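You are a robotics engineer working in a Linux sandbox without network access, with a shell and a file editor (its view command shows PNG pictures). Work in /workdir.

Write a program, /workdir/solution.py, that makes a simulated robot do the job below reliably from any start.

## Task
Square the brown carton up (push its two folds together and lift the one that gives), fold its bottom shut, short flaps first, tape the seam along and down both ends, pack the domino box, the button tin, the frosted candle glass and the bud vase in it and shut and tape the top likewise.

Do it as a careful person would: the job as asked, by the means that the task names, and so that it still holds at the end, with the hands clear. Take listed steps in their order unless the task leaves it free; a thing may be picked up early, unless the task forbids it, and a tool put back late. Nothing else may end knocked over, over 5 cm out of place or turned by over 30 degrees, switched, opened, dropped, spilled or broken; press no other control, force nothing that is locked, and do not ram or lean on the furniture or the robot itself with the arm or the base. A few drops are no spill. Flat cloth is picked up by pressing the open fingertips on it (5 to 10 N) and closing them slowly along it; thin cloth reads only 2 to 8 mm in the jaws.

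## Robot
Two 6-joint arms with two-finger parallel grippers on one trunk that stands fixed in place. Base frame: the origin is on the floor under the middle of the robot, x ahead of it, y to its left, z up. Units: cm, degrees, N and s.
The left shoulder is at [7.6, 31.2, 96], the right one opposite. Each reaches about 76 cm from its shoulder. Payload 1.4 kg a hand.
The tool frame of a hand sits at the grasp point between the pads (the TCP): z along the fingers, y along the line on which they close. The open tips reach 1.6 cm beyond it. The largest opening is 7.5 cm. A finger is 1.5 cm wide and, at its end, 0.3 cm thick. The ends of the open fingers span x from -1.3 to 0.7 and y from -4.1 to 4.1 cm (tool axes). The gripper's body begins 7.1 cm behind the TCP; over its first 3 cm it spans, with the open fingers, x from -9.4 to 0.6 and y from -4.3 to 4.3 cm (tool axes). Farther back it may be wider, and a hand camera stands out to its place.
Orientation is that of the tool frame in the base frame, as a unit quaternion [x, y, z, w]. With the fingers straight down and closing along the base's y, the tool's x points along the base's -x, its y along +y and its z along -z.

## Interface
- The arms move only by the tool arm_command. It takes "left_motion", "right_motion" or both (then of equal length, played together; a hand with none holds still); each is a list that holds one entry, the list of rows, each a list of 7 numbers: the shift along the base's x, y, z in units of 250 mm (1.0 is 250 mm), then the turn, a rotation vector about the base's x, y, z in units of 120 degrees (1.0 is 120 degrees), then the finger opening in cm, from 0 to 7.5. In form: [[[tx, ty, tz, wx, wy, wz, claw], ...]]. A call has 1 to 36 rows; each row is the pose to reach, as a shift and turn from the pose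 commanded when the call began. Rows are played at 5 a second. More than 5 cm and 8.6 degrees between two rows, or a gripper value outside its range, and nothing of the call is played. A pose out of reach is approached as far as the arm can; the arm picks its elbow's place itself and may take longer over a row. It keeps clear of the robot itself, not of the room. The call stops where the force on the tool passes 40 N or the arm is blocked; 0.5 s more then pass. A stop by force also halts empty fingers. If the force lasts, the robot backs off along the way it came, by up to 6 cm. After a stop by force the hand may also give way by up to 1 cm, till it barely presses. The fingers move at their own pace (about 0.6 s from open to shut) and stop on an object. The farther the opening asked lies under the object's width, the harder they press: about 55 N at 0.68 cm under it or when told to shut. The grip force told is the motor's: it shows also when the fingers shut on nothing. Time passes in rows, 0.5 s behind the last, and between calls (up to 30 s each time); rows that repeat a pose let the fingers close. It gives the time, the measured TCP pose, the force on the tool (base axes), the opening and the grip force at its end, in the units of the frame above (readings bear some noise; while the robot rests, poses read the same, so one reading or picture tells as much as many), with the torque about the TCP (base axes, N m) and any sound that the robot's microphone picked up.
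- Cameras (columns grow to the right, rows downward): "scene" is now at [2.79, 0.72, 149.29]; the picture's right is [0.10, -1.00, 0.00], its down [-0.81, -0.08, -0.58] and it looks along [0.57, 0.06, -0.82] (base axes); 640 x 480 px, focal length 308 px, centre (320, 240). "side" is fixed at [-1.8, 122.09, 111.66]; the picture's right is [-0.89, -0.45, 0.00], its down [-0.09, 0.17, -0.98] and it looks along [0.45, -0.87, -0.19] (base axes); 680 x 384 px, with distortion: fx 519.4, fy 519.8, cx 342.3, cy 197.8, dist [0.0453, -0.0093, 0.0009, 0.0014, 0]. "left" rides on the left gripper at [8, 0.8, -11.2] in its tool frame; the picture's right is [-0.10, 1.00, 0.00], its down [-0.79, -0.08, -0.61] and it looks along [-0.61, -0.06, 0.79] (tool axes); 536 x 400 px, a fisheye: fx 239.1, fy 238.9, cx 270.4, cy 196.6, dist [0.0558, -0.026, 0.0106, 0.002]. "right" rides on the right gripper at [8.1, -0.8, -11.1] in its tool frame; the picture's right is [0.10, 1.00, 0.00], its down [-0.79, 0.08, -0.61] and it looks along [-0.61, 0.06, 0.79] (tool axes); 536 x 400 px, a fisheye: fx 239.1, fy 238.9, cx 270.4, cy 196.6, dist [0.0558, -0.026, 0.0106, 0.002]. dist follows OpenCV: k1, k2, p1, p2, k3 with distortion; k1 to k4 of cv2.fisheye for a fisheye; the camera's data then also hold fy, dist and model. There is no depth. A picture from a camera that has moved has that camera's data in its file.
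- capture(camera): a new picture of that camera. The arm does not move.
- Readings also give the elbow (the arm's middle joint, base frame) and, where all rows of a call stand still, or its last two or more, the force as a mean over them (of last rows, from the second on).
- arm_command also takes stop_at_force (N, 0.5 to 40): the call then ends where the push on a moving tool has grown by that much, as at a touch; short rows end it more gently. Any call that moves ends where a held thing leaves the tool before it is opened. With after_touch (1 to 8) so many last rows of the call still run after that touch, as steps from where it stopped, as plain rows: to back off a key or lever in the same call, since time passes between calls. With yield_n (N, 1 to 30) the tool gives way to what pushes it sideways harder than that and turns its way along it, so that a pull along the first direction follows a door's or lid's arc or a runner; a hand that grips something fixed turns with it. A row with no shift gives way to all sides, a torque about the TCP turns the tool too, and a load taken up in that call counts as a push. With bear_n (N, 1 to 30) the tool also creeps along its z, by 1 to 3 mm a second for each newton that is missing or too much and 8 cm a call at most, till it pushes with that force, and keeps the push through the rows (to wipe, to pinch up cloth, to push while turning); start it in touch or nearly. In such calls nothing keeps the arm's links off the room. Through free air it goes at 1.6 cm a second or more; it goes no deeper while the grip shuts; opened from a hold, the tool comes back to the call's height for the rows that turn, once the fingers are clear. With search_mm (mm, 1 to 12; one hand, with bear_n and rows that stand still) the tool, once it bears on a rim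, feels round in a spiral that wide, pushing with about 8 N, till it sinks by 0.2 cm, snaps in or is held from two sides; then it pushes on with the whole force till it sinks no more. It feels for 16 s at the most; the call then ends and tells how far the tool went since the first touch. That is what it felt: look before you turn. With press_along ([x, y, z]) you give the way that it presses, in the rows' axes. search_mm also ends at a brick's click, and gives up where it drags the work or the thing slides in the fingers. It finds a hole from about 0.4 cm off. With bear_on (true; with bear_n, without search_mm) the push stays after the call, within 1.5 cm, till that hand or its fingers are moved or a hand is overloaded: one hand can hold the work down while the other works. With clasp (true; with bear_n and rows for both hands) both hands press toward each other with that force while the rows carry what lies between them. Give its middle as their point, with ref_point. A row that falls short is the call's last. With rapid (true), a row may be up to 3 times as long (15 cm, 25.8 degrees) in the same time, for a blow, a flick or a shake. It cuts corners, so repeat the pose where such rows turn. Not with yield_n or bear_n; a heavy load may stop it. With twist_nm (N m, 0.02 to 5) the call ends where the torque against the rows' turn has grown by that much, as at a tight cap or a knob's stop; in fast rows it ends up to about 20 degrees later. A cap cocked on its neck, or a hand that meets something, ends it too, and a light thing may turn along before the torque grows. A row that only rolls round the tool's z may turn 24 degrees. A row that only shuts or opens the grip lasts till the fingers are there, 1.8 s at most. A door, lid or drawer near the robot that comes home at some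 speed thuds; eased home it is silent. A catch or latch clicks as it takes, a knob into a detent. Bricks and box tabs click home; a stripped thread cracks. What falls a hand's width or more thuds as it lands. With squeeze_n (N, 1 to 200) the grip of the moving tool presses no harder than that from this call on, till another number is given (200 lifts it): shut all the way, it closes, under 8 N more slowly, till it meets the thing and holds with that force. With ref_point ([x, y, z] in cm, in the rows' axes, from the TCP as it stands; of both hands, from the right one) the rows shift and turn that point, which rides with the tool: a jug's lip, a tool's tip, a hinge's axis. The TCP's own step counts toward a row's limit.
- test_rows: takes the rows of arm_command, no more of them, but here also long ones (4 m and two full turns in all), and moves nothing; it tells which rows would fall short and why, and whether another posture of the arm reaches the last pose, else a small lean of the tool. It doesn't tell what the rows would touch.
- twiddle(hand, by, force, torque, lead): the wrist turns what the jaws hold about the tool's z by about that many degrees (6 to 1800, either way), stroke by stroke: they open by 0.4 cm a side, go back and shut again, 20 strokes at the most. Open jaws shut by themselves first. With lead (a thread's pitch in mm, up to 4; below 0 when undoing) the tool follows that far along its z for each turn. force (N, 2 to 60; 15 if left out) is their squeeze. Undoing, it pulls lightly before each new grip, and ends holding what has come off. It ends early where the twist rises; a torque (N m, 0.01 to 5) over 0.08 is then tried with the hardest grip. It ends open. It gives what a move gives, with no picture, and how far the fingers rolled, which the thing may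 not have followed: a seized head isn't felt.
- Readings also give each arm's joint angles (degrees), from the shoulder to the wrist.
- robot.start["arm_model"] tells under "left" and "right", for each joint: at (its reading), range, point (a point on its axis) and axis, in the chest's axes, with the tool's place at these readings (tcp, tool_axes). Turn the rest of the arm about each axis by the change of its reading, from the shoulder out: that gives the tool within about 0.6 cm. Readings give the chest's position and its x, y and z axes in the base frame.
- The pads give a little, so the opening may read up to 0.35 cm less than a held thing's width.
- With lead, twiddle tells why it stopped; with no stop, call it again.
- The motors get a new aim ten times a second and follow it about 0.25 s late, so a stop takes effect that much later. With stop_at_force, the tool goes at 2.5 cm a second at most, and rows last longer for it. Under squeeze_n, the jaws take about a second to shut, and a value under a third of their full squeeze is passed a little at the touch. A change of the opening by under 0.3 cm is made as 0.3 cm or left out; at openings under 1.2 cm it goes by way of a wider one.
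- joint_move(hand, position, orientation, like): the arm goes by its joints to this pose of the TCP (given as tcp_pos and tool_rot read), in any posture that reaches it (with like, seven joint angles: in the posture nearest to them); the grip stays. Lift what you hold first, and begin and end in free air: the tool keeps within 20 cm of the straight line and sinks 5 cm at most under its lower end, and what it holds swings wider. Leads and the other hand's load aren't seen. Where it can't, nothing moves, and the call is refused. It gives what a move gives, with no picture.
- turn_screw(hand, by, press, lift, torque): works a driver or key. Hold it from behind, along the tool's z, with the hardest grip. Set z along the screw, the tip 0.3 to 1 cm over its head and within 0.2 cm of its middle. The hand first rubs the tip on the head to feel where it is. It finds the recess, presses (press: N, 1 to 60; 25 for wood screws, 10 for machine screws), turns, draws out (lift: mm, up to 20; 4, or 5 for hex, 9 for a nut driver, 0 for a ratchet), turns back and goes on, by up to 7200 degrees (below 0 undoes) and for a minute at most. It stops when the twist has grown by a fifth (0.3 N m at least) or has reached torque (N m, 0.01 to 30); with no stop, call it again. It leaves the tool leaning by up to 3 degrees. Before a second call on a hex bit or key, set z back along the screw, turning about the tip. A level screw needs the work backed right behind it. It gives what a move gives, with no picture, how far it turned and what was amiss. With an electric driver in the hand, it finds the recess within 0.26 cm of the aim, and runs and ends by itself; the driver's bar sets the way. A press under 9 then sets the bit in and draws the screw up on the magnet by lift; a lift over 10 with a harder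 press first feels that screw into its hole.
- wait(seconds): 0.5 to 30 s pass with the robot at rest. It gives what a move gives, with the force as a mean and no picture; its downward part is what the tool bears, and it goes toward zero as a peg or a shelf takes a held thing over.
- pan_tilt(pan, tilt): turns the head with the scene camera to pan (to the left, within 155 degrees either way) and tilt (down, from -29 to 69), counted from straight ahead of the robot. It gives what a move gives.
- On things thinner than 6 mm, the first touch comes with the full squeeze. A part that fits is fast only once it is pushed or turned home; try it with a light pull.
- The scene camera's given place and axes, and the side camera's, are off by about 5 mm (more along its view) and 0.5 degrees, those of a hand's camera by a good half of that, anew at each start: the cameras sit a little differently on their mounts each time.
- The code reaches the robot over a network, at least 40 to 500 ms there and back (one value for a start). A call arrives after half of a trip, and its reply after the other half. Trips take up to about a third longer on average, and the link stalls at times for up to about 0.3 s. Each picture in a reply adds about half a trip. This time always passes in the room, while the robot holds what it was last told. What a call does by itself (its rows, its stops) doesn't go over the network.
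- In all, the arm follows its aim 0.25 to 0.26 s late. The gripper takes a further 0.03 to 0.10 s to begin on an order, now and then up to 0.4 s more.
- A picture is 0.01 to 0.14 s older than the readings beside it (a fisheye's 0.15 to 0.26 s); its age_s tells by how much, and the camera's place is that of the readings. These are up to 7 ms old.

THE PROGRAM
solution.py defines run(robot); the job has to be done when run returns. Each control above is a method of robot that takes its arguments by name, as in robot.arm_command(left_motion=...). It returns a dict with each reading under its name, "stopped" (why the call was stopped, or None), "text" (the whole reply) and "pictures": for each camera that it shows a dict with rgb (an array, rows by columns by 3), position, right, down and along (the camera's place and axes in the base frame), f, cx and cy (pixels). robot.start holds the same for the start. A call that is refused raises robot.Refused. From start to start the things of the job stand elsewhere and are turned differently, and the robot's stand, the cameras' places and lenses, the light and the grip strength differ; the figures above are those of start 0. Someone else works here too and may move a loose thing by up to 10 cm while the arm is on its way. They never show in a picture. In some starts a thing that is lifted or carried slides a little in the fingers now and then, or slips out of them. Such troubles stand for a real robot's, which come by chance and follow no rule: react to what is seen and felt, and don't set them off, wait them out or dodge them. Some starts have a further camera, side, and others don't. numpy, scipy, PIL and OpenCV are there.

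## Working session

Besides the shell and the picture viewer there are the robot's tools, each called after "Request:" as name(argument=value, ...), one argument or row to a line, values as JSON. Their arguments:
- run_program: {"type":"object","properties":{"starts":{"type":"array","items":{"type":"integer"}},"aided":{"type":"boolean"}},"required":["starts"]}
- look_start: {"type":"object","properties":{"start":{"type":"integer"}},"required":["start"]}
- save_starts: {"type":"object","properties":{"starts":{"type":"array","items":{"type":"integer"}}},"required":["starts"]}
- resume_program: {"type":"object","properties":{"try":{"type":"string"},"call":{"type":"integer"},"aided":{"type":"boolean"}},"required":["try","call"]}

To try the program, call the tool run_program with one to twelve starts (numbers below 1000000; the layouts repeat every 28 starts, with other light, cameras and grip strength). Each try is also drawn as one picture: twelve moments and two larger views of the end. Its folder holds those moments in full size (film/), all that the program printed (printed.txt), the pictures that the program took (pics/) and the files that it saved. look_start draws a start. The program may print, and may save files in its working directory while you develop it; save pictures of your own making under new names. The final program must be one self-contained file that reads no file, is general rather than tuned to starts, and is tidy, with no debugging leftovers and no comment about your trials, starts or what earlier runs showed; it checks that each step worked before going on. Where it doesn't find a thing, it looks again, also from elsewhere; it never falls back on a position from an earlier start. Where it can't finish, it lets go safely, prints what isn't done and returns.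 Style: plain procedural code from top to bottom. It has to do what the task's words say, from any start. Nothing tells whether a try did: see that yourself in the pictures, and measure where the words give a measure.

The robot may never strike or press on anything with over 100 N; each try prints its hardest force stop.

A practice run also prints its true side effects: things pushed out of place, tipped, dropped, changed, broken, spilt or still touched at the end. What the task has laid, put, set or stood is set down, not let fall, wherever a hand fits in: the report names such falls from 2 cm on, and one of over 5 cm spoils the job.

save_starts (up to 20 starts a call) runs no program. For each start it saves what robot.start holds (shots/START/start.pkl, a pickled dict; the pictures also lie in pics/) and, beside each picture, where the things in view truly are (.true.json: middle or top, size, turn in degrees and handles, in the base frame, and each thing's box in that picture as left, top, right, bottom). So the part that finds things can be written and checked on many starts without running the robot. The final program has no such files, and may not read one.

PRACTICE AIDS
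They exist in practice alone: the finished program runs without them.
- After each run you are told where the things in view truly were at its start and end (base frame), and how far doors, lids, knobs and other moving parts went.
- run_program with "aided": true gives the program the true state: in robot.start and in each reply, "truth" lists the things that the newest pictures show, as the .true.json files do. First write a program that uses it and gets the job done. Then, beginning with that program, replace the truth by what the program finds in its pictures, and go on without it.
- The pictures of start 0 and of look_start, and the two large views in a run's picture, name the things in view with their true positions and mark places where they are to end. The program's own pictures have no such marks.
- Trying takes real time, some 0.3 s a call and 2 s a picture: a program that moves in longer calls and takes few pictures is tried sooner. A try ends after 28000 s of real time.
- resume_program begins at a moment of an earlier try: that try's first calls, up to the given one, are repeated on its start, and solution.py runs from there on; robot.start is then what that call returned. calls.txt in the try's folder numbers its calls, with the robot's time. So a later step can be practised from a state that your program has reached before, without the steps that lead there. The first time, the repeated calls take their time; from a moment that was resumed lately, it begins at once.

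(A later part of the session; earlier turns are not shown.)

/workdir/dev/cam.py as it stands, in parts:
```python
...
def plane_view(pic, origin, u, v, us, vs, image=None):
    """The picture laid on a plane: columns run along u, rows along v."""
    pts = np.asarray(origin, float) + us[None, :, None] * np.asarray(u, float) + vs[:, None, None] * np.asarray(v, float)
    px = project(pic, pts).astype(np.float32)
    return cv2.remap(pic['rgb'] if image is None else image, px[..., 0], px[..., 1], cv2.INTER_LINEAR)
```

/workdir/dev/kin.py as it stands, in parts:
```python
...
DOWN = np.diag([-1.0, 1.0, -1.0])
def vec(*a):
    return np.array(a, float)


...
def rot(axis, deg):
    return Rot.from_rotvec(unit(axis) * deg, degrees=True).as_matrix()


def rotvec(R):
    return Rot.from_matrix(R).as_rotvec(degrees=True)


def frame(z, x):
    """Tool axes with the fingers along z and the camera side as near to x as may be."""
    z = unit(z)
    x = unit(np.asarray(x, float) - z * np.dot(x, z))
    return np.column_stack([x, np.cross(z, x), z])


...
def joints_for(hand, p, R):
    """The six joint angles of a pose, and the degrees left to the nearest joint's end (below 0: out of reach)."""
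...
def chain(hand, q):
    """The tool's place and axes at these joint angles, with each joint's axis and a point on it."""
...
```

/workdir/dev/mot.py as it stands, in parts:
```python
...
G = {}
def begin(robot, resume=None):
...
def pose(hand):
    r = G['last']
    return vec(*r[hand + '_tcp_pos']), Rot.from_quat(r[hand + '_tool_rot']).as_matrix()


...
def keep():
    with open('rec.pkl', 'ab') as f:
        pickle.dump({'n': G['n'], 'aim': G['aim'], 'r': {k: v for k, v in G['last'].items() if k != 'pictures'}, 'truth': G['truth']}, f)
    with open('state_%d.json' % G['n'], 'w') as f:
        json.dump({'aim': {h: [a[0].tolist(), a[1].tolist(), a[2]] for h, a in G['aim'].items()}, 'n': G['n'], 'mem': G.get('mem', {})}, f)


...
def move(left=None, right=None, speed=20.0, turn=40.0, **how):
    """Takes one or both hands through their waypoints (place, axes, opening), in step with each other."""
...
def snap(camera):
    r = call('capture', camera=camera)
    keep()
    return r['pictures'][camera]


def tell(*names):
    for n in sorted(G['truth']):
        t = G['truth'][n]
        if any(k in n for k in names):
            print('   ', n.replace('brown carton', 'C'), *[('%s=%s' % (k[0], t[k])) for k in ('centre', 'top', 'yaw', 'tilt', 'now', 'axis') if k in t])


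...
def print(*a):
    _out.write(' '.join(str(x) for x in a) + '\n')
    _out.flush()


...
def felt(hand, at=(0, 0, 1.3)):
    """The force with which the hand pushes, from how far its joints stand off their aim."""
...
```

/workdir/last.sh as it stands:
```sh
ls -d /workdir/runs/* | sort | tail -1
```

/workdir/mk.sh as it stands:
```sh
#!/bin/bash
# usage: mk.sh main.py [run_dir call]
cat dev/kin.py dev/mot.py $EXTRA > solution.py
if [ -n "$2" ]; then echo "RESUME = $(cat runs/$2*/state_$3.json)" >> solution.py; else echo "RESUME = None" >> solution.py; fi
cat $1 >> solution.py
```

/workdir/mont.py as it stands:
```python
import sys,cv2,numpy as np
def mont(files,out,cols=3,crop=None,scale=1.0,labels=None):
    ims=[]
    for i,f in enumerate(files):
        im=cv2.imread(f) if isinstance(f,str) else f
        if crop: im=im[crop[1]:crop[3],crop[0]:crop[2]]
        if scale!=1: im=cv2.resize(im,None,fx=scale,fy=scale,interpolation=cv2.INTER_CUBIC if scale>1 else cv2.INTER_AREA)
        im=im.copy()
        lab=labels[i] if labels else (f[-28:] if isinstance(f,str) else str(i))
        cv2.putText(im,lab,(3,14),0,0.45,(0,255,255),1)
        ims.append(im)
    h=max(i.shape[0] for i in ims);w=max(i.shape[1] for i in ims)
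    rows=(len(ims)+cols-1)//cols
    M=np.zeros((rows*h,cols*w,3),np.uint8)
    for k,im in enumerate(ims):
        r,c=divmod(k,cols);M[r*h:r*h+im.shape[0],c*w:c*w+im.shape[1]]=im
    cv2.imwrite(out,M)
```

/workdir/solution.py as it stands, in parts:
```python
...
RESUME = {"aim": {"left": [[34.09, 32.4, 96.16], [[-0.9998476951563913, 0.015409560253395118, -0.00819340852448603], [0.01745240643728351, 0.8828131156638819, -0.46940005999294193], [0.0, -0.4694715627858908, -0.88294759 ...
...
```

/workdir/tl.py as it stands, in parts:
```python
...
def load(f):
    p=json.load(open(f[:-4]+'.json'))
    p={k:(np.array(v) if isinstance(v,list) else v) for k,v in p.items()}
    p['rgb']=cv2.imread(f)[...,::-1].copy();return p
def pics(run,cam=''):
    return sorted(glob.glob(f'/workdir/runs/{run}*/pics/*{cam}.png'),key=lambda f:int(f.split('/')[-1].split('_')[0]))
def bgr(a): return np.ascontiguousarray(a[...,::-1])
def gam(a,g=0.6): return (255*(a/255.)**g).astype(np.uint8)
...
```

View /workdir/v/a.png

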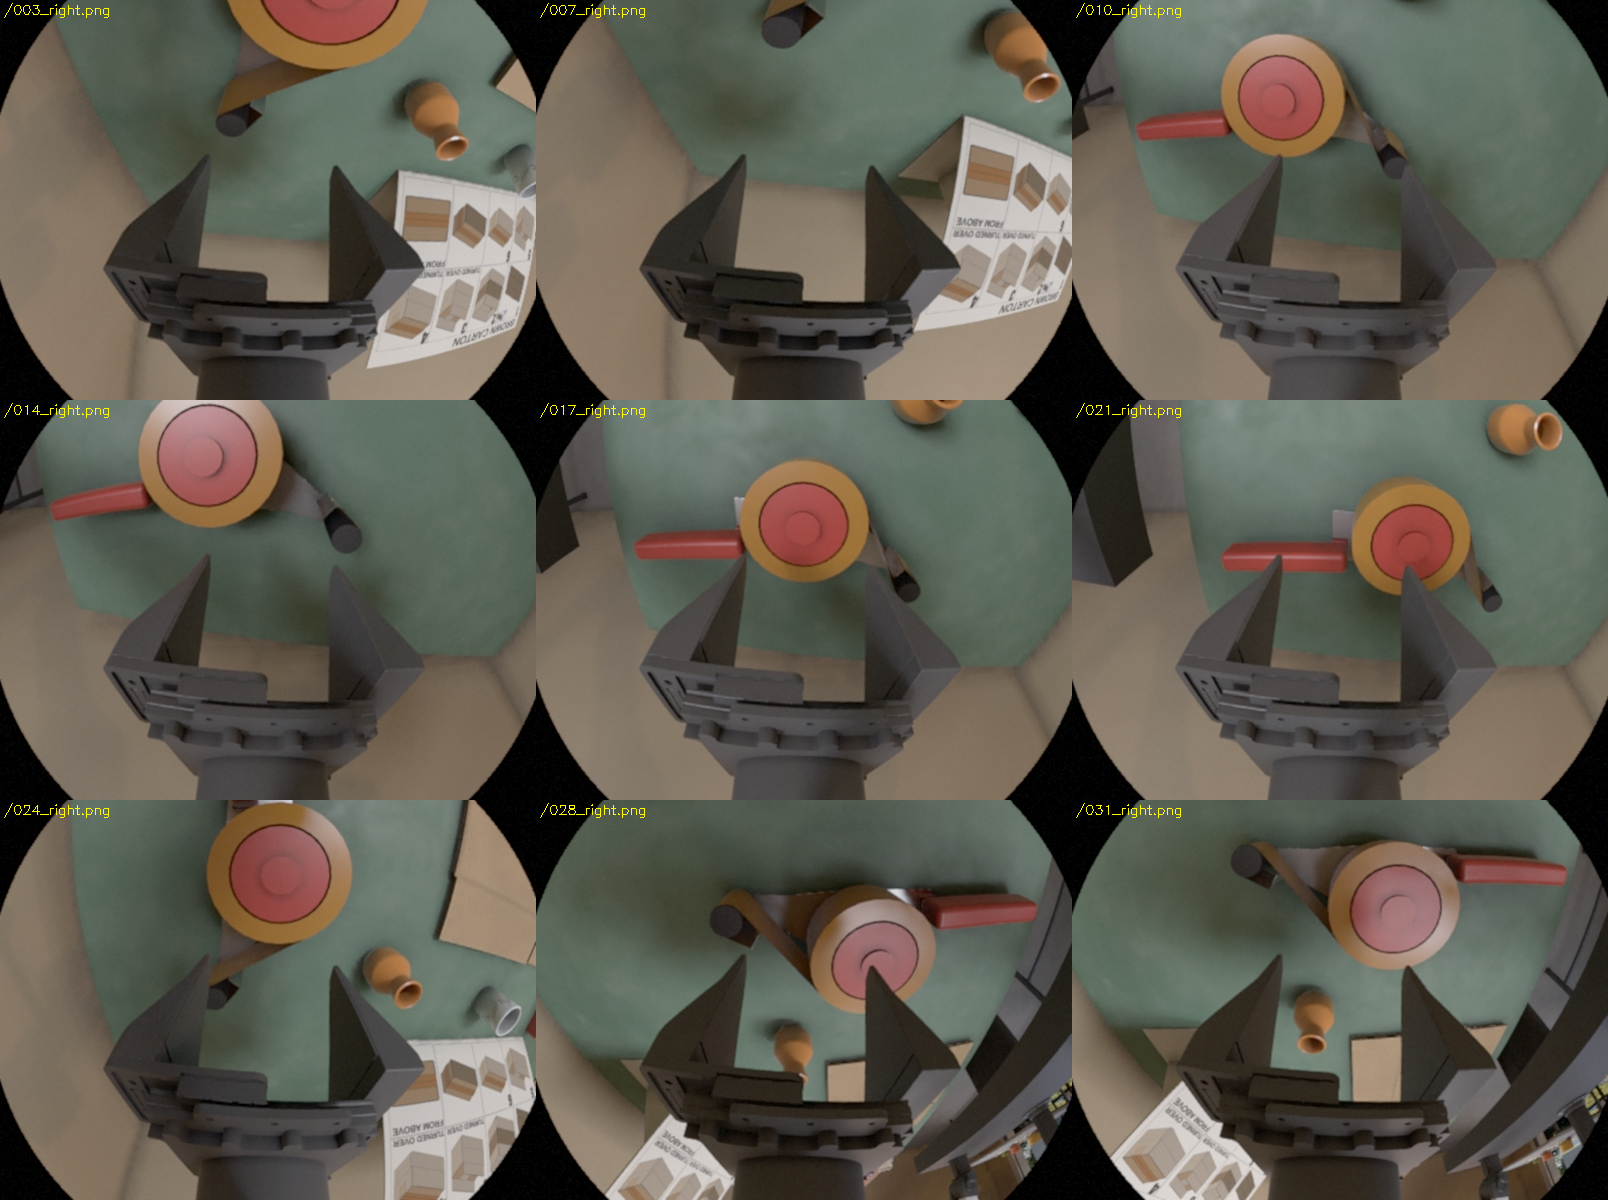

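```bash
cd /workdir && cat > dev/gun0.py <<'EOF'
GRIP = vec(-8.0, -1.72, -0.7)
ROLLER = vec(14.1, -5.1, 0)


def gun_pose(roller, a, theta):
    t = np.radians(theta)
    u = -np.cos(t) * a - np.sin(t) * Z
    v = -np.sin(t) * a + np.cos(t) * Z
    B = np.column_stack([u, v, np.cross(u, v)])
    return roller + B @ (GRIP - ROLLER), B @ DOWN


def settle(hand, p, R, g, n=2, speed=6):
    ap, aR = G['aim'][hand][:2]
    for _ in range(n):
        mp, mR = pose(hand)
        ap, aR = ap + 0.9 * (p - mp), Rot.from_rotvec(0.9 * rotvec(R @ mR.T), degrees=True).as_matrix() @ aR
        move(**{hand: (ap, aR, g)}, speed=speed)


def take_gun():
    t = G['truth']['red tape gun']
    B = rot(Z, t['yaw'])
    p = vec(*t['centre']) + B @ GRIP
    move(right=(p + 12 * Z, B @ DOWN, 6))
    move(right=(p + 2 * Z, B @ DOWN, 6), speed=10)
    settle('right', p + 1.5 * Z, B @ DOWN, 6, 1)
    ap, aR, _ = G['aim']['right']
    move(right=(ap - 1.6 * Z, aR, 6), speed=3)
    move(right=[(None, None, 0)] * 4)
    tell('gun')
    move(right=(G['aim']['right'][0] + 14 * Z, None, 0), speed=8)
    tell('gun')
EOF
cat > dev/e6.py <<'EOF'
def run(robot):
    begin(robot, RESUME)
    snap('scene')
    take_gun()
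    print(felt('right').round(1), G['resid'].round(2))
    snap('scene'); tell('gun')
    a = vec(-0.6, 0.8, 0)
    s = vec(43, -16, 74.8 + 1.25)
    p, R = gun_pose(s + 8 * Z, a, 60)
    move(right=[(vec(32, -30, 102), None, 0), (p, R, 0)], speed=12, turn=30)
    settle('right', p, R, 0)
    RL = rot(X, -25) @ DOWN
    move(left=(vec(42, 10, 84), rot(Z, -60) @ frame(vec(0.7, 0, -0.7), -Y), 7.5)); snap('left'); snap('scene'); tell('gun')
    print(G['last']['text'][-600:])
    keep()
EOF
EXTRA=dev/gun0.py ./mk.sh dev/e6.py
```

```text
(no output)
```

Request:
run_program(
  starts=[3],
  aided=true,
)

```text
start 3: the program ran to its end; ended at 20 s after 14 calls; force stops 0; side effects: tape gun is still touched; picture: runs/016_start3/film.png
truly, at the start (base frame, cm): brown carton middle [34.5, 5.5, 74.2], turned -90.0 degrees; domino box middle [55.8, 20.7, 75.7], turned -171.0 degrees; brown carton inside top [30.0, 5.5, 81.8], turned -90.0 degrees; button tin middle [54.7, 30.5, 75.7], turned 125.0 degrees; frosted candle glass middle [54.8, -4.5, 77.2], turned -79.0 degrees; bud vase middle [51.6, -26.7, 77.6], turned -38.0 degrees; tall shaker middle [31.5, 26.0, 78.7], turned -81.0 degrees; red tape gun middle [39.9, -40.8, 76.9], turned 6.0 degrees; brown carton left wall middle [34.5, 9.0, 74.8], turned to 2.0 degrees (shut 90.0, open 0.0); short shaker middle [27.5, 40.0, 76.7], turned -101.0 degrees; brown carton left bottom flap middle [26.0, 9.0, 74.8], turned to 0.0 degrees (shut 90.0, open 0.0); brown carton left top flap middle [43.0, 9.0, 74.8], turned to 0.0 degrees (shut 90.0, open 0.0); brown carton front bottom flap middle [25.6, 5.5, 74.2], turned to 0.0 degrees (shut 90.0, open 0.0); brown carton front top flap middle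 [43.4, 5.5, 74.2], turned to 0.0 degrees (shut 90.0, open 0.0); brown carton right bottom flap middle [26.0, -13.0, 74.4], turned to -0.0 degrees (shut 90.0, open 0.0); brown carton right wall middle [34.5, -13.0, 74.4], turned to 2.0 degrees (shut 90.0, open 0.0)
truly, at the end (base frame, cm): brown carton middle [34.5, 5.5, 74.2], turned -90.0 degrees; domino box middle [55.8, 20.7, 75.7], turned -171.0 degrees; brown carton inside top [30.0, 5.5, 81.8], turned -90.0 degrees; button tin middle [54.7, 30.5, 75.7], turned 125.0 degrees; frosted candle glass middle [54.8, -4.5, 77.2], turned -79.0 degrees; bud vase middle [51.6, -26.7, 77.6], turned -38.0 degrees; brown carton left top flap middle [43.0, 9.0, 74.8], turned to 0.0 degrees (shut 90.0, open 0.0); red tape gun middle [41.7, -19.0, 96.7], turned -58.0 degrees; brown carton front top flap middle [43.4, 5.5, 74.2], turned to 0.0 degrees (shut 90.0, open 0.0); brown carton left wall middle [34.5, 9.0, 74.8], turned to 2.0 degrees (shut 90.0, open 0.0); brown carton left bottom flap middle [26.0, 9.0, 74.8], turned to 0.0 degrees (shut 90.0, open 0.0); tall shaker middle [31.5, 26.0, 78.7], turned -81.0 degrees; brown carton front bottom flap middle [25.6, 5.5, 74.2], turned to 0.0 degrees (shut 90.0, open 0.0); brown carton back top flap middle [43.4, -9.5, 75.1], turned to 0.0 degrees (shut 90.0, open 0.0); brown carton back wall middle [34.5, -9.5, 75.1], turned to 178.0 degrees (shut 90.0, open 0.0); brown carton back bottom flap middle [25.6, -9.5, 75.1], turned to 0.0 degrees (shut 90.0, open 0.0)
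truly, parts that move: brown carton left wall turns from 90 (shut) to 0 (open) degrees: 2 at the start, 2 to 2 on the way, 2 at the end; brown carton left bottom flap turns from 90 (shut) to 0 (open) degrees: 0 at the start, 0 to 0 on the way, 0 at the end; brown carton left top flap turns from 90 (shut) to 0 (open) degrees: 0 at the start, 0 to 0 on the way, 0 at the end; brown carton front bottom flap turns from 90 (shut) to 0 (open) degrees: 0 at the start, 0 to 0 on the way, 0 at the end; brown carton front top flap turns from 90 (shut) to 0 (open) degrees: 0 at the start, 0 to 0 on the way, 0 at the end; brown carton right bottom flap turns from 90 (shut) to 0 (open) degrees: -0 at the start, -0 to -0 on the way, -0 at the end; brown carton right wall turns from 90 (shut) to 0 (open) degrees: 2 at the start, 2 to 2 on the way, 2 at the end; brown carton back wall turns from 90 (shut) to 0 (open) degrees: 178 at the start, 178 to 178 on the way, 178 at the end
```

```bash
cd /workdir && cat $(bash last.sh)/log.txt | cut -c1-200
```

```text
#2  t=1.4 | R p[ 31.8 -43.2  88.6] e[-0.4  0.2  0.4] r[-0.  0. -1.] F[ 1. -0.  0.] g6.00/0  
#3  t=3.0 | R p[ 32.1 -43.5  78.7] e[-0.  -0.2  0.5] r[-0.  0. -1.] F[-0.  0.  2.] g6.00/0  
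#4  t=3.9 | R p[ 32.4 -43.6  77.8] e[ 0.3 -0.3  0.5] r[-1. -0. -1.] F[0. 0. 2.] g6.00/0  
#5  t=5.1 | R p[ 32.5 -43.6  76.4] e[ 0.3 -0.4  0.7] r[-1. -1. -1.] F[ 0. -0.  2.] g6.00/0  
#6  t=7.0 | R p[ 32.6 -43.7  76.2] e[ 0.4 -0.5  0.5] r[-1. -1. -1.] F[-1.  1.  4.] g2.20/50  
    red tape gun c=[39.9, -40.7, 76.9] y=6.0 t=0
#7  t=9.4 | R p[ 31.3 -43.1  87.9] e[-0.8  0.1 -1.8] r[ 1.  3. -1.] F[-0. -0. -7.] g2.17/51  
    red tape gun c=[38.6, -40.2, 87.9] y=7.0 t=4
[ 2.1  1.  11.5] [-0.44 -0.2   0.13  0.02 -0.05 -0.14]
    red tape gun c=[38.4, -40.1, 88.0] y=7.0 t=5
OUT OF REACH right -31.99999999999997 [ 24.  -0. 162. -72.  77. 150.]
#9  t=15.8 | R p[ 37.1 -13.6 101.6] e[-1.5 -4.6 -3.2] r[-20.   6.  20.] F[ 2. -1. -4.] g2.17/51  ['right hand out of reach, approached as far as the arm can: row 28 (row 28: joint 6 at its end (1 is a
OUT OF REACH right -39.60279815282223 [ 44.  18. 152. -93. 116. 158.]
#10  t=16.6 | R p[ 37.3 -13.7 101.8] e[-2.8 -8.7 -6. ] r[-38.  10.  37.] F[ 3. -1. -5.] g2.17/50  ['right hand out of reach, approached as far as the arm can: row 1 (row 1: joint 6 at its end (1 is at
OUT OF REACH right -39.595632382641156 [ 47.  21. 148. -96. 122. 158.]
#11  t=17.6 | R p[ 37.4 -13.7 101.9] e[ -4.  -12.9  -8.7] r[-56.  15.  54.] F[ 4. -1. -5.] g2.17/50  ['right hand out of reach, approached as far as the arm can: row 1 (row 1: joint 6 at its end (1 is
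#12  t=19.6 | L p[41.5 10.7 83.5] e[-0.5  0.7 -0.5] r[ 3.  2. -0.] F[0. 2. 2.] g7.51/0  
    red tape gun c=[41.7, -19.0, 96.7] y=-58.0 t=70
 0.0
left_joint angles: [12.5, 24.5, 0.0, 124.1, 0.2, 60.4, 50.6]
left_elbow: [18.71, 27.2, 120.01]
right_tcp_pos: [37.4, -13.69, 101.83]
right_tool_rot: [0.549, 0.593, 0.584, -0.069]
right_force: [3.4, -0.7, -4.1]
right_moment: [0.29, 0.18, 0.1]
right_gripper_width: 2.17
right_gripper_force: 50.0
right_joint angles: [2.4, -11.4, 0.0, 150.8, -21.9, 41.8, 118.4]
right_elbow: [2.81, -30.11, 121.91]
left joints allow a turn about the tool's z of: [180.0, -60.0]
chest position: [-0.01, -0.01, 96.02]
chest axes: [[1.0, 0.0, -0.0001], [0.0, 1.0, 0.0], [0.0001, 0.0, 1.0]]
head pan, tilt: [-2.0, 60.8]
```

```bash
cd /workdir && cat > dev/map1.py <<'EOF'
import sys; sys.path.insert(0,'/workdir')
from tl import *
ROLLER = vec(14.1, -5.1, 0)
def gp(roller,a,theta,s,beta,u0=-8):
    t=np.radians(theta)
    u=-np.cos(t)*a-np.sin(t)*Z; v=-np.sin(t)*a+np.cos(t)*Z
    B=np.column_stack([u,v,np.cross(u,v)])
    T=rot(Y,-beta)@DOWN@(np.eye(3) if s>0 else rot(Z,180))
    return roller+B@(vec(u0,-1.72,-0.7)-ROLLER),B@T
def worst(c,psi,s,beta,tops=(91.7,84.2)):
    a=rot(Z,psi)@X; m=99
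    for top in tops:
        for al,dz,th in ((-12.3,-4,80),(-12.3,1.3,75),(0,1.3,55),(12.3,1.3,40),(12.3,-6,40),(12.3,-6,58)):
            p,R=gp(vec(*c,top+dz)+al*a,a,th,s,beta)
            q,room=joints_for('right',p,R)
            w=p-16.63*R[:,2]-4.4*R[:,0]
            m=min(m,room)
    return m
if __name__=='__main__':
  for s in (1,-1):
    for beta in (0,20,35,50):
        for c in ((45,-15),(45,-5),(45,5)):
            print(s,beta,c,' '.join('%4.0f'%max(-99,worst(c,psi,s,beta)) for psi in range(45,300,15)))
  print('psi          ',' '.join('%4d'%p for p in range(45,300,15)))
EOF
python3 dev/map1.py
```

```text
1 0 (45, -15)  -52  -52  -52  -52  -52  -52  -52  -52  -67  -93  -94  -99  -99  -99  -99  -99  -99
1 0 (45, -5)  -99  -52  -52  -52  -52  -52  -52  -52  -52  -52  -99  -99  -99  -99  -99  -99  -99
1 0 (45, 5)  -99  -99  -84  -52  -52  -52  -52  -52  -52  -52  -52  -99  -99  -99  -99  -99  -99
1 20 (45, -15)  -99  -99  -59  -58  -53  -43  -36  -27  -16  -22  -79  -99  -99  -99  -99  -99  -99
1 20 (45, -5)  -99  -99  -99  -62  -58  -47  -39  -32  -23   -8  -63  -99  -99  -99  -99  -99  -99
1 20 (45, 5)  -99  -99  -99  -99  -61  -52  -45  -38  -28  -18  -60  -99  -99  -99  -99  -99  -99
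1 35 (45, -15)  -99  -99  -99  -60  -56  -59  -46  -31  -12  -29  -72  -99  -99  -99  -99  -99  -99
1 35 (45, -5)  -99  -99  -99  -99  -58  -62  -51  -39  -25  -21  -68  -99  -99  -99  -99  -99  -99
1 35 (45, 5)  -99  -99  -99  -99  -99  -57  -55  -42  -30  -30  -78  -99  -99  -99  -99  -99  -99
1 50 (45, -15)  -99  -99  -99  -99  -50  -54  -59  -48  -28  -40  -73  -99  -99  -99  -99  -99  -99
1 50 (45, -5)  -99  -99  -99  -99  -99  -59  -58  -51  -32  -40  -77  -99  -99  -99  -99  -99  -99
1 50 (45, 5)  -99  -99  -99  -99  -99  -99  -54  -53  -37  -56  -96  -99  -99  -99  -99  -99  -99
-1 0 (45, -15)  -94  -53    5   21   27   16    6   -2  -16  -99  -99  -99  -99  -99  -99  -99  -99
-1 0 (45, -5)  -99  -99  -75  -23   30   29   17    6   -1  -11  -99  -99  -99  -99  -99  -99  -99
-1 0 (45, 5)  -99  -99  -99  -99  -41   34   30   18    8    1  -15  -99  -99  -99  -99  -99  -99
-1 20 (45, -15)  -99  -99  -99  -38   22   30   32   12   -3  -37  -91  -99  -99  -99  -99  -99  -99
-1 20 (45, -5)  -99  -99  -99  -99  -41   27   36   34   12  -21  -75  -99  -99  -99  -99  -99  -99
-1 20 (45, 5)  -99  -99  -99  -99  -99  -44   35   41   19  -30  -77  -99  -99  -99  -99  -99  -99
-1 35 (45, -15)  -99  -99  -99  -99  -42   25   31   27  -16  -48  -83  -99  -99  -99  -99  -99  -99
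-1 35 (45, -5)  -99  -99  -99  -99  -99  -39   30   22  -18  -47  -84  -99  -99  -99  -99  -99  -99
-1 35 (45, 5)  -99  -99  -99  -99  -99  -99  -33  -14  -35  -64  -99  -99  -99  -99  -99  -99  -99
-1 50 (45, -15)  -99  -99  -99  -99  -99  -31    5  -22  -40  -61  -83  -99  -99  -99  -99  -99  -99
-1 50 (45, -5)  -99  -99  -99  -99  -99  -99  -27  -33  -50  -71  -95  -99  -99  -99  -99  -99  -99
-1 50 (45, 5)  -99  -99  -99  -99  -99  -99  -99  -58  -76  -97  -99  -99  -99  -99  -99  -99  -99
psi             45   60   75   90  105  120  135  150  165  180  195  210  225  240  255  270  285
```

```bash
cd /workdir
python3 -c "
import json,glob
for s in range(28):
    T={}
    for f in glob.glob(f'shots/{s}/pics/*.true.json'):
        for e in json.load(open(f)): T[e['name']]=e
    g=lambda n:(lambda e:'%5.1f %5.1f %4.0f'%(e['centre'][0],e['centre'][1],e['yaw']))(T[n]) if n in T else '       -        '
    print('%2d'%s,'|'.join(g(n) for n in ('tall shaker','red tape gun','brown carton','domino box','button tin','frosted candle glass','bud vase')))
"
python3 -c "
from tl import *
ims=[]
for s in (0,2,3,6):
    p=load(f'shots/{s}/pics/000_scene.png')
    im=bgr(gam(plane_view(p,vec(0,0,74),-Y,-X,np.arange(-70,90,0.25),np.arange(-100,-5,0.25)),0.7))
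    for y in range(-80,71,10): cv2.line(im,(int((70-y)*4),0),(int((70-y)*4),8),(0,255,255),1); cv2.putText(im,str(y),(int((70-y)*4)-10,30),0,0.35,(0,255,255))
    for x in range(10,100,10): cv2.putText(im,str(x),(615,int((100-x)*4)+3),0,0.35,(0,255,255))
    ims.append(im)
mont(ims,'v/a.png',2)
"
```

```text
Traceback (most recent call last):
  File "<string>", line 6, in <module>
    for e in json.load(open(f)): T[e['name']]=e
                                   ~^^^^^^^^
TypeError: string indices must be integers, not 'str'
```

View /workdir/v/a.png

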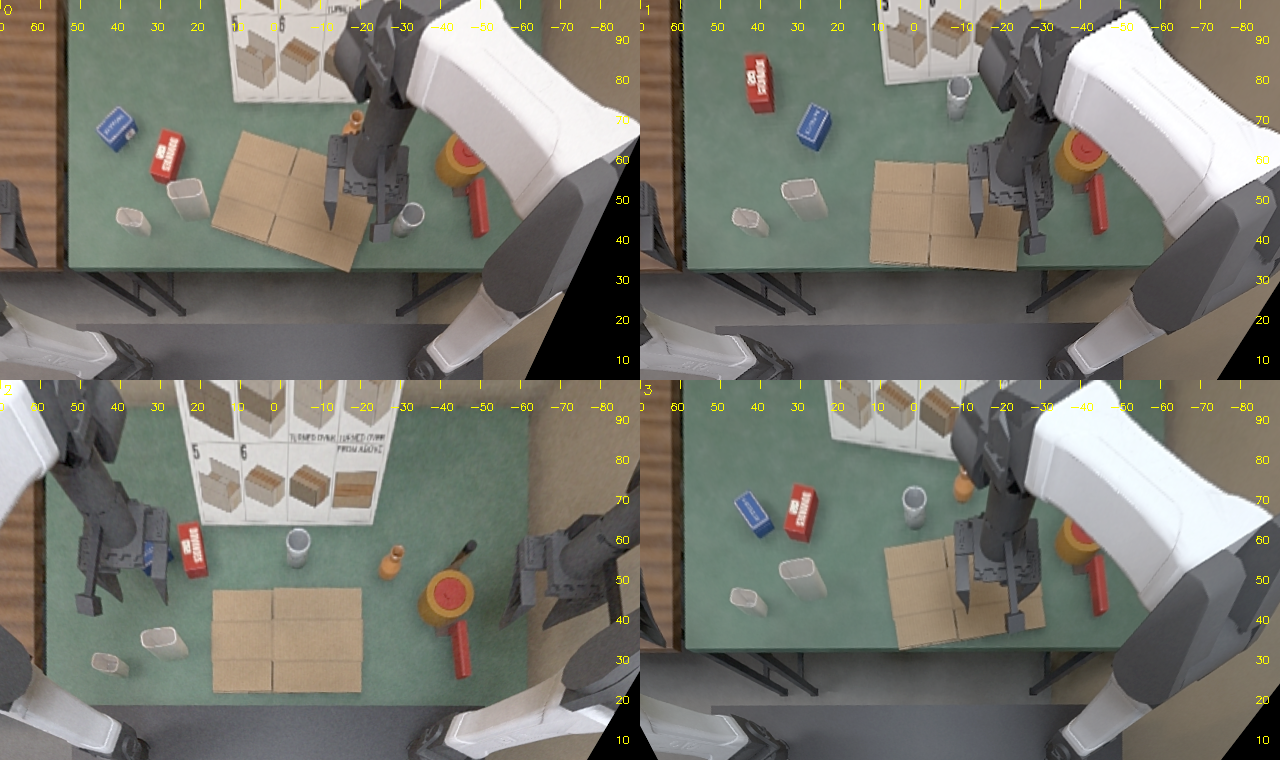

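```bash
cd /workdir && cat >> tl.py <<'EOF'
def truth(s):
    T={}
    for f in glob.glob(f'/workdir/shots/{s}/pics/*.true.json'):
        t=json.load(open(f))
        for e in (t if isinstance(t,list) else t['things']): T[e['name']]=e
    return T
EOF
python3 -c "
from tl import *
print('   shaker           gun              carton           domino           tin              glass            vase')
for s in range(28):
    T=truth(s)
    g=lambda n:(lambda e:'%5.1f %5.1f %4.0f'%(e['centre'][0],e['centre'][1],e['yaw']))(T[n]) if n in T else '       -        '
    print('%2d'%s,'|'.join(g(n) for n in ('tall shaker','red tape gun','brown carton','domino box','button tin','frosted candle glass','bud vase')))
"
```

```text
   shaker           gun              carton           domino           tin              glass            vase
 0  46.5  21.0  -81|       -        | 51.7   3.0 -109| 59.1  27.3  164| 66.0  39.7  -44| 42.8 -30.8  -21| 64.6 -17.7 -165
 1  31.5  26.0  -81| 39.9 -40.8    6| 33.3   4.8  -94| 46.7  23.7   36| 60.7  35.5 -139| 56.8 -15.4   36| 49.5 -27.3  168
 2  46.5  26.0  -81|       -        | 45.9   0.6  -94| 76.9  38.0 -177| 66.2  24.9  152| 71.4  -9.8  155| 73.3 -26.9  -66
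 3  31.5  26.0  -81| 39.9 -40.8    6| 34.5   5.5  -90| 55.8  20.7 -171| 54.7  30.5  125| 54.8  -4.5  -79| 51.6 -26.7  -38
 4  31.5  26.0  -81| 39.9 -40.8    6| 30.2  -5.4  -66| 64.3  27.1  155| 54.3  15.8  -42| 53.7 -10.8 -112| 56.2 -21.0   88
 5  41.5  26.0  -81|       -        | 40.0   0.5  -64| 59.5  24.2   39| 51.2  42.5  -45| 64.0   0.1   93| 61.6 -25.0   88
 6  46.5  26.0  -81|       -        | 46.4  -4.3  -82| 64.8  27.9  166| 64.5  39.4   34| 64.4   0.4  -70| 70.5 -11.4 -121
 7  46.5  16.0  -81|       -        | 48.5  -1.9  -95| 53.7  20.5  -93| 70.5   0.8   29| 43.0 -36.8  110| 72.8 -19.4  -68
 8  46.5  21.0  -81|       -        | 45.1  -1.6  -64| 53.4  36.6  164| 70.7   3.8   74| 65.8 -30.7   18| 69.1  -7.2   29
 9  41.5  26.0  -81| 49.9 -40.8    6|       -        | 63.1  34.8 -136| 67.3   9.0   12| 65.8  -6.9  120| 49.0 -24.7  -51
10  46.5  21.0  -81|       -        | 50.0  -5.0 -105| 69.4  21.9  158| 70.5   1.9 -127| 61.6 -31.9 -142| 71.4  -8.1  104
11  41.5  26.0  -81| 49.9 -40.8    6| 44.5   5.5  -90| 62.5  42.6  -31| 64.8   2.6   48| 64.9 -15.9 -169| 55.8 -23.1 -168
12  46.5  21.0  -81|       -        | 47.5  -5.3  -76| 63.3  32.9  -40| 60.3  17.9 -137| 71.1 -24.0  -95| 70.8 -14.0 -142
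13  46.5  21.0  -81|       -        | 49.2  -6.9 -101| 63.2  26.3  -28| 68.8   7.1  -26| 69.7  -9.1 -125| 68.3 -19.2   23
14  41.5  26.0  -81| 49.9 -40.8    6| 45.3  -4.1   10| 54.1  39.3   99| 53.9  19.6   -8| 59.5 -23.2  123| 44.8 -22.7  128
15  36.5  26.0  -81|       -        | 39.5   5.5  -90| 47.0  43.0   43| 58.7  15.3  113| 57.9  -3.8 -149| 46.5 -23.7 -178
16  36.5  26.0  -81| 44.9 -40.8    6|       -        | 47.6  49.4   21| 60.1  -0.5  -79| 48.5 -28.7   81| 58.4 -19.9  131
17  31.5  26.0  -81|       -        | 34.5   5.5  -90| 41.5  46.7   94| 52.8  45.1  -53| 57.6 -26.7 -100| 50.8  -2.7   90
18  41.5  26.0  -81|       -        | 44.5   5.5  -90| 64.1  21.8   92| 56.9  26.6   89| 38.8 -24.4  -18| 61.8  -2.9  -26
19  46.5  16.0  -81|       -        | 49.5  -4.5  -90| 53.4  31.6  -55| 66.3  23.3   60| 68.0 -36.0   98| 66.4 -12.7 -132
20  46.5  16.0  -81|       -        | 48.6 -13.8  -81| 56.6  27.9   -8| 58.5  14.8   -2| 64.7   5.1 -133| 69.9 -25.3 -152
21  31.5  26.0  -81|       -        | 34.5   5.5  -84| 38.8  24.7   98| 56.6  -3.7  161| 59.2 -23.2  133| 29.1 -25.7 -125
22  31.5  26.0  -81| 39.9 -40.8    6|       -        | 54.4  31.1  -58| 54.2  14.6 -144| 55.0 -20.2  -23| 46.9 -23.5  163
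23  31.5  26.0  -81|       -        | 38.4  -2.7 -112| 54.3  48.5  -58| 59.3   9.0  -89| 61.7 -22.0  114| 52.8 -26.7  152
24  31.5  26.0  -81| 39.9 -40.8    6| 40.6  -2.0  -92| 59.4  44.1   19| 53.4  25.0 -127| 56.3 -10.8  169| 64.1 -27.6  114
25  46.5  21.0  -81|       -        | 50.1  -3.2  -80| 65.6  23.6  105| 52.6  40.2  147| 63.8 -30.5 -110| 41.0 -33.1  114
26  41.5  26.0  -81|       -        |       -        | 60.6  24.4  113| 66.3   4.5  160| 43.1 -25.7  138| 65.0 -12.4  -91
27  41.5  26.0  -81| 49.9 -40.8    6| 44.4   3.3  -58| 73.3  36.3   21| 66.5  18.6  119| 69.2  -3.7  108| 57.2 -27.2  -42
```

```bash
cd /workdir && cat > dev/gun0.py <<'EOF'
GRIP = vec(-5.3, -1.72, -0.7)
ROLLER = vec(14.1, -5.1, 0)
BACK = DOWN @ rot(Z, 180)


def gun_pose(roller, a, theta):
    t = np.radians(theta)
    u = -np.cos(t) * a - np.sin(t) * Z
    v = -np.sin(t) * a + np.cos(t) * Z
    B = np.column_stack([u, v, np.cross(u, v)])
    return roller + B @ (GRIP - ROLLER), B @ BACK


def roller_now():
    p, R = pose('right')
    return p + R @ BACK.T @ (ROLLER - GRIP)


def settle(hand, p, R, g, n=2, speed=6):
    ap, aR = G['aim'][hand][:2]
    for _ in range(n):
        mp, mR = pose(hand)
        ap, aR = ap + 0.9 * (p - mp), Rot.from_rotvec(0.9 * rotvec(R @ mR.T), degrees=True).as_matrix() @ aR
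        move(**{hand: (ap, aR, g)}, speed=speed)


def turn_gun():
    t = G['truth']['red tape gun']
    B = rot(Z, t['yaw'])
    p = vec(*t['centre']) + B @ vec(-8.5, -1.72, -0.7)
    move(right=[(p + 12 * Z, B @ DOWN, 6), (p + 2 * Z, B @ DOWN, 6)])
    move(right=(p - 0.3 * Z, B @ DOWN, 6), speed=4)
    move(right=[(None, None, 0)] * 3)
    p2 = p + vec(1, -8, 0)
    R2 = rot(Z, 48) @ DOWN
    move(right=[(p + 4 * Z, None, 0), (p2 + 4 * Z, R2, 0), (p2 + 0.3 * Z, R2, 0)], speed=8, turn=30)
    move(right=[(None, None, 6)] * 3)
    move(right=(p2 + 12 * Z, R2, 6))
    tell('gun')


def take_gun():
    t = G['truth']['red tape gun']
    B = rot(Z, t['yaw'])
    p = vec(*t['centre']) + B @ GRIP
    move(right=[(p + 12 * Z, rot(Z, -90) @ B @ DOWN, 6), (p + 12 * Z, B @ BACK, 6), (p + 2 * Z, B @ BACK, 6)])
    settle('right', p + 1.5 * Z, B @ BACK, 6, 1)
    ap, aR, _ = G['aim']['right']
    move(right=(ap - 1.7 * Z, aR, 6), speed=3)
    move(right=[(None, None, 0)] * 4)
    tell('gun')
    move(right=(G['aim']['right'][0] + 14 * Z, None, 0), speed=8)
    tell('gun')
EOF
cat > dev/e6.py <<'EOF'
def run(robot):
    begin(robot, RESUME)
    snap('scene')
    turn_gun()
    take_gun()
    snap('scene'); tell('gun')
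    a = rot(Z, 120) @ X
    s = vec(42, -16, 74.8 + 1.25)
    p, R = gun_pose(s + 8 * Z, a, 60)
    print(joints_for('right', p, R))
    move(right=[(vec(34, -40, 104), None, 0), (p + 3 * Z, R, 0)], speed=12, turn=30)
    settle('right', p, R, 0)
    print(felt('right').round(1), G['resid'].round(2), roller_now())
    move(left=(vec(50, 4, 86), frame(vec(0.1, -0.7, -0.7), -X), 7.5)); snap('left'); snap('scene'); tell('gun')
    keep()
EOF
EXTRA=dev/gun0.py ./mk.sh dev/e6.py
```

```text
(no output)
```

Request:
run_program(
  starts=[3],
  aided=true,
)

```text
start 3: the program ran to its end; ended at 31 s after 20 calls; force stops 0; side effects: tape gun is still touched; picture: runs/017_start3/film.png
truly, at the start (base frame, cm): brown carton middle [34.5, 5.5, 74.2], turned -90.0 degrees; domino box middle [55.8, 20.7, 75.7], turned -171.0 degrees; brown carton inside top [30.0, 5.5, 81.8], turned -90.0 degrees; button tin middle [54.7, 30.5, 75.7], turned 125.0 degrees; frosted candle glass middle [54.8, -4.5, 77.2], turned -79.0 degrees; bud vase middle [51.6, -26.7, 77.6], turned -38.0 degrees; tall shaker middle [31.5, 26.0, 78.7], turned -81.0 degrees; red tape gun middle [39.9, -40.8, 76.9], turned 6.0 degrees; brown carton left wall middle [34.5, 9.0, 74.8], turned to 2.0 degrees (shut 90.0, open 0.0); short shaker middle [27.5, 40.0, 76.7], turned -101.0 degrees; brown carton left bottom flap middle [26.0, 9.0, 74.8], turned to 0.0 degrees (shut 90.0, open 0.0); brown carton left top flap middle [43.0, 9.0, 74.8], turned to 0.0 degrees (shut 90.0, open 0.0); brown carton front bottom flap middle [25.6, 5.5, 74.2], turned to 0.0 degrees (shut 90.0, open 0.0); brown carton front top flap middle [43.4, 5.5, 74.2], turned to 0.0 degrees (shut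 90.0, open 0.0); brown carton right bottom flap middle [26.0, -13.0, 74.4], turned to -0.0 degrees (shut 90.0, open 0.0); brown carton right wall middle [34.5, -13.0, 74.4], turned to 2.0 degrees (shut 90.0, open 0.0)
truly, at the end (base frame, cm): domino box middle [55.8, 20.7, 75.7], turned -171.0 degrees; brown carton inside top [30.0, 5.5, 81.8], turned -90.0 degrees; button tin middle [54.7, 30.5, 75.7], turned 125.0 degrees; frosted candle glass middle [54.8, -4.5, 77.2], turned -79.0 degrees; bud vase middle [51.6, -26.7, 77.6], turned -38.0 degrees; red tape gun middle [35.5, -35.7, 102.6], turned 46.0 degrees; brown carton front top flap middle [43.4, 5.5, 74.2], turned to 0.0 degrees (shut 90.0, open 0.0); brown carton left top flap middle [43.0, 9.0, 74.8], turned to 0.0 degrees (shut 90.0, open 0.0); brown carton left wall middle [34.5, 9.0, 74.8], turned to 2.0 degrees (shut 90.0, open 0.0); brown carton back top flap middle [43.4, -9.5, 75.1], turned to 0.0 degrees (shut 90.0, open 0.0); leaflet middle [72.9, -2.0, 87.3], turned -90.0 degrees; brown carton back wall middle [34.5, -9.5, 75.1], turned to 178.0 degrees (shut 90.0, open 0.0); brown carton left bottom flap middle [26.0, 9.0, 74.8], turned to 0.0 degrees (shut 90.0, open 0.0); brown carton front bottom flap middle [25.6, 5.5, 74.2], turned to 0.0 degrees (shut 90.0, open 0.0); tall shaker middle [31.5, 26.0, 78.7], turned -81.0 degrees; brown carton back bottom flap middle [25.6, -9.5, 75.1], turned to 0.0 degrees (shut 90.0, open 0.0)
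truly, parts that move: brown carton left wall turns from 90 (shut) to 0 (open) degrees: 2 at the start, 2 to 2 on the way, 2 at the end; brown carton left bottom flap turns from 90 (shut) to 0 (open) degrees: 0 at the start, 0 to 0 on the way, 0 at the end; brown carton left top flap turns from 90 (shut) to 0 (open) degrees: 0 at the start, 0 to 0 on the way, 0 at the end; brown carton front bottom flap turns from 90 (shut) to 0 (open) degrees: 0 at the start, 0 to 0 on the way, 0 at the end; brown carton front top flap turns from 90 (shut) to 0 (open) degrees: 0 at the start, 0 to 0 on the way, 0 at the end; brown carton right bottom flap turns from 90 (shut) to 0 (open) degrees: -0 at the start, -0 to -0 on the way, -0 at the end; brown carton right wall turns from 90 (shut) to 0 (open) degrees: 2 at the start, 2 to 2 on the way, 2 at the end; brown carton back wall turns from 90 (shut) to 0 (open) degrees: 178 at the start, 178 to 178 on the way, 178 at the end
```

```bash
cd /workdir && cat $(bash last.sh)/log.txt | cut -c1-160; python3 -c "
from tl import *
r=open('/dev/stdin').read().strip().split('/')[-1][:3]
mont([bgr(gam(load(f)['rgb'],0.7)) for f in pics(r)[-2:]],'v/a.png',2)
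" < <(bash last.sh)
```

```text
#2  t=2.0 | R p[ 31.1 -43.2  78.7] e[-0.5  0.2  0.5] r[-0.  1. -1.] F[ 1. -0.  0.] g6.00/0  
#3  t=3.2 | R p[ 32.  -43.7  76.5] e[ 0.4 -0.3  0.6] r[-1. -0. -0.] F[-0.  0.  2.] g6.00/0  
#4  t=4.8 | R p[ 32.1 -43.7  76.4] e[ 0.5 -0.3  0.5] r[-1. -1. -0.] F[ 1. -0.  4.] g2.17/50  
#5  t=8.1 | R p[ 32.4 -51.5  76.8] e[-0.3 -0.1  0.2] r[-1.  1. -0.] F[ 0.  0. -2.] g2.17/50  
#6  t=9.5 | R p[ 32.6 -51.5  76.7] e[-0.1 -0.1  0.2] r[-1.  0. -0.] F[-1.  1. -0.] g5.97/0  
#7  t=10.7 | R p[ 33.  -51.7  87.3] e[ 0.4 -0.3 -0.9] r[-1. -0. -0.] F[-0.  1. -2.] g5.97/0  
    red tape gun c=[36.8, -43.8, 76.9] y=49.0 t=0
#8  t=16.7 | R p[ 34.4 -48.8  78.7] e[-0.2  0.1  0.5] r[1. 1. 1.] F[-0.  1.  1.] g5.97/0  
#9  t=17.5 | R p[ 34.9 -49.3  78. ] e[ 0.2 -0.2  0.7] r[-1. -0.  1.] F[-0.  0.  2.] g5.97/0  
#10  t=18.7 | R p[ 35.1 -49.4  76.4] e[ 0.3 -0.4  0.8] r[-1. -0.  1.] F[0. 0. 2.] g5.97/0  
#11  t=20.6 | R p[ 35.1 -49.4  76.4] e[ 0.3 -0.4  0.8] r[-1. -1.  1.] F[-0.  1.  5.] g2.20/49  
    red tape gun c=[36.9, -43.9, 76.9] y=50.0 t=0
#12  t=23.0 | R p[ 34.1 -49.   87.7] e[-0.7  0.1 -1.9] r[-0.  2.  0.] F[ 0.  1. -6.] g2.20/50  
    red tape gun c=[35.9, -43.6, 88.0] y=50.0 t=3
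    red tape gun c=[35.7, -43.5, 88.0] y=50.0 t=3
(array([ 37.92570929, -15.77628926, 156.17859079, -50.40230153,  97.92570929, -30.        ]), np.float64(18.821409207035146))
OUT OF REACH right -61.00986716433022 [-17.  -2. 109.  83.  31. 179.]
#14  t=25.6 | R p[ 33.7 -40.5 102.2] e[ -5.4 -29.7  -3.3] r[-105.  -47.  119.] F[ 1. -0. -6.] g2.20/50  ['right hand out of reach, approached as far as the arm 
#15  t=26.5 | R p[ 33.7 -40.6 102.3] e[ -5.5 -30.8  -3.2] r[-109.  -47.  123.] F[ 1. -2. -4.] g2.20/50  ['right hand out of reach, approached as far as the arm 
OUT OF REACH right -157.9231798466428 [ 56.  61.  14. 117. 112. 166.]
#16  t=27.3 | R p[ 33.7 -40.6 102.4] e[-10.5 -58.5  -3.4] r[ 22.  10. -26.] F[ 2. -2. -4.] g2.20/50  ['right hand out of reach, approached as far as the arm can
OUT OF REACH right -179.56384899264708 [  54.   61.   14.  106.   87. -171.]
#17  t=28.1 | R p[ 33.7 -40.5 102.3] e[-15.4 -86.1  -3.6] r[-76. -31.  84.] F[ 1. -2. -2.] g2.20/50  ['right hand out of reach, approached as far as the arm can
[ 51.2  35.6 -63.1] [ 111.18   78.5  -116.5    -5.29    7.15  -30.29] [ 49.77373923 -29.04617873 102.26012911]
#18  t=30.6 | L p[49.7  5.1 86.2] e[-0.3  1.1  0.2] r[2. 0. 0.] F[-4.  1.  1.] g7.51/0  
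    red tape gun c=[35.5, -35.7, 102.6] y=46.0 t=4
```

View /workdir/v/a.png

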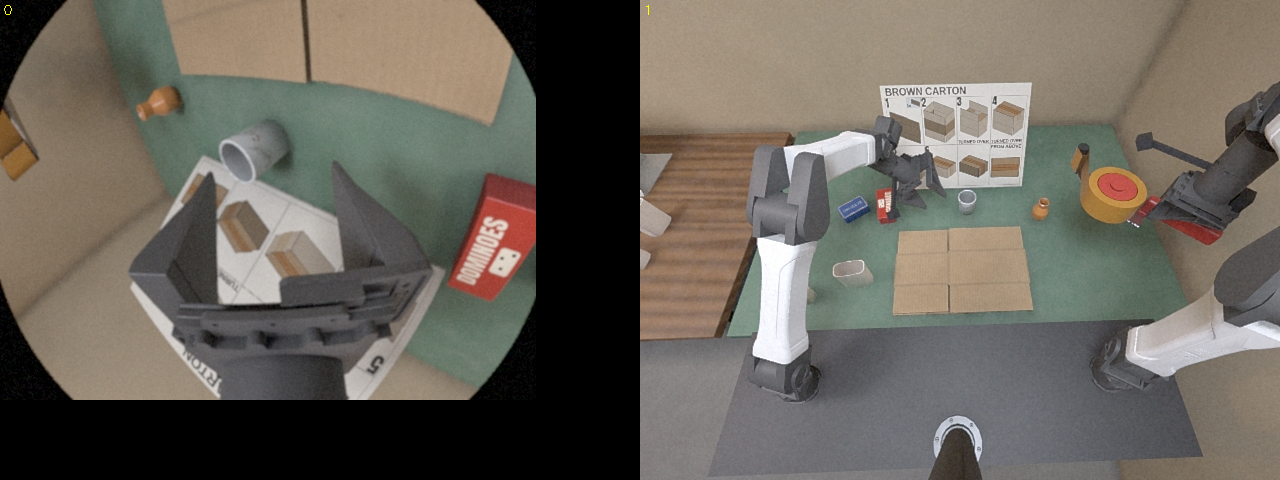

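```bash
cd /workdir && cat >> dev/mot.py <<'EOF'


def swing(hand, p, R, g=None, start=None):
    """Waypoints that take the hand to a pose by turning all joints evenly."""
    q0 = joints_for(hand, *(start or G['aim'][hand])[:2])[0]
    q1 = joints_for(hand, p, R)[0]
    n = int(np.abs(q1 - q0).max() / 12) + 1
    return [(*chain(hand, q0 + f * (q1 - q0))[:2], g) for f in np.arange(1, n + 1) / n]
EOF
cat > dev/e6.py <<'EOF'
def run(robot):
    begin(robot, RESUME)
    a = rot(Z, 120) @ X
    s = vec(42, -16, 74.8 + 1.25)
    p, R = gun_pose(s + 8 * Z, a, 60)
    move(right=(vec(40, -30, 100), rot(Z, -20) @ G['aim']['right'][1], 0), speed=12, turn=30)
    move(right=swing('right', p + 3 * Z, R), speed=15, turn=40)
    settle('right', p, R, 0)
    print(felt('right').round(1), G['resid'].round(2), roller_now())
    move(left=(vec(46, 4, 83), frame(vec(0.3, -0.85, -0.4), Z), 7.5)); snap('left'); snap('scene'); tell('gun')
    keep()
EOF
EXTRA=dev/gun0.py ./mk.sh dev/e6.py 017 13
cat > vw.py <<'EOF'
import sys,subprocess
from tl import *
# vw.py N [cols] [cam]: the last N pictures of the last run
r=subprocess.check_output(['bash','/workdir/last.sh']).decode().strip().split('/')[-1][:3]
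n=int(sys.argv[1]);cols=int(sys.argv[2]) if len(sys.argv)>2 else 2;cam=sys.argv[3] if len(sys.argv)>3 else ''
fs=pics(r,cam)[-n:]
mont([bgr(gam(load(f)['rgb'],0.7)) for f in fs],'v/a.png',cols,labels=[f.split('/')[-1] for f in fs])
EOF
```

```text
(no output)
```

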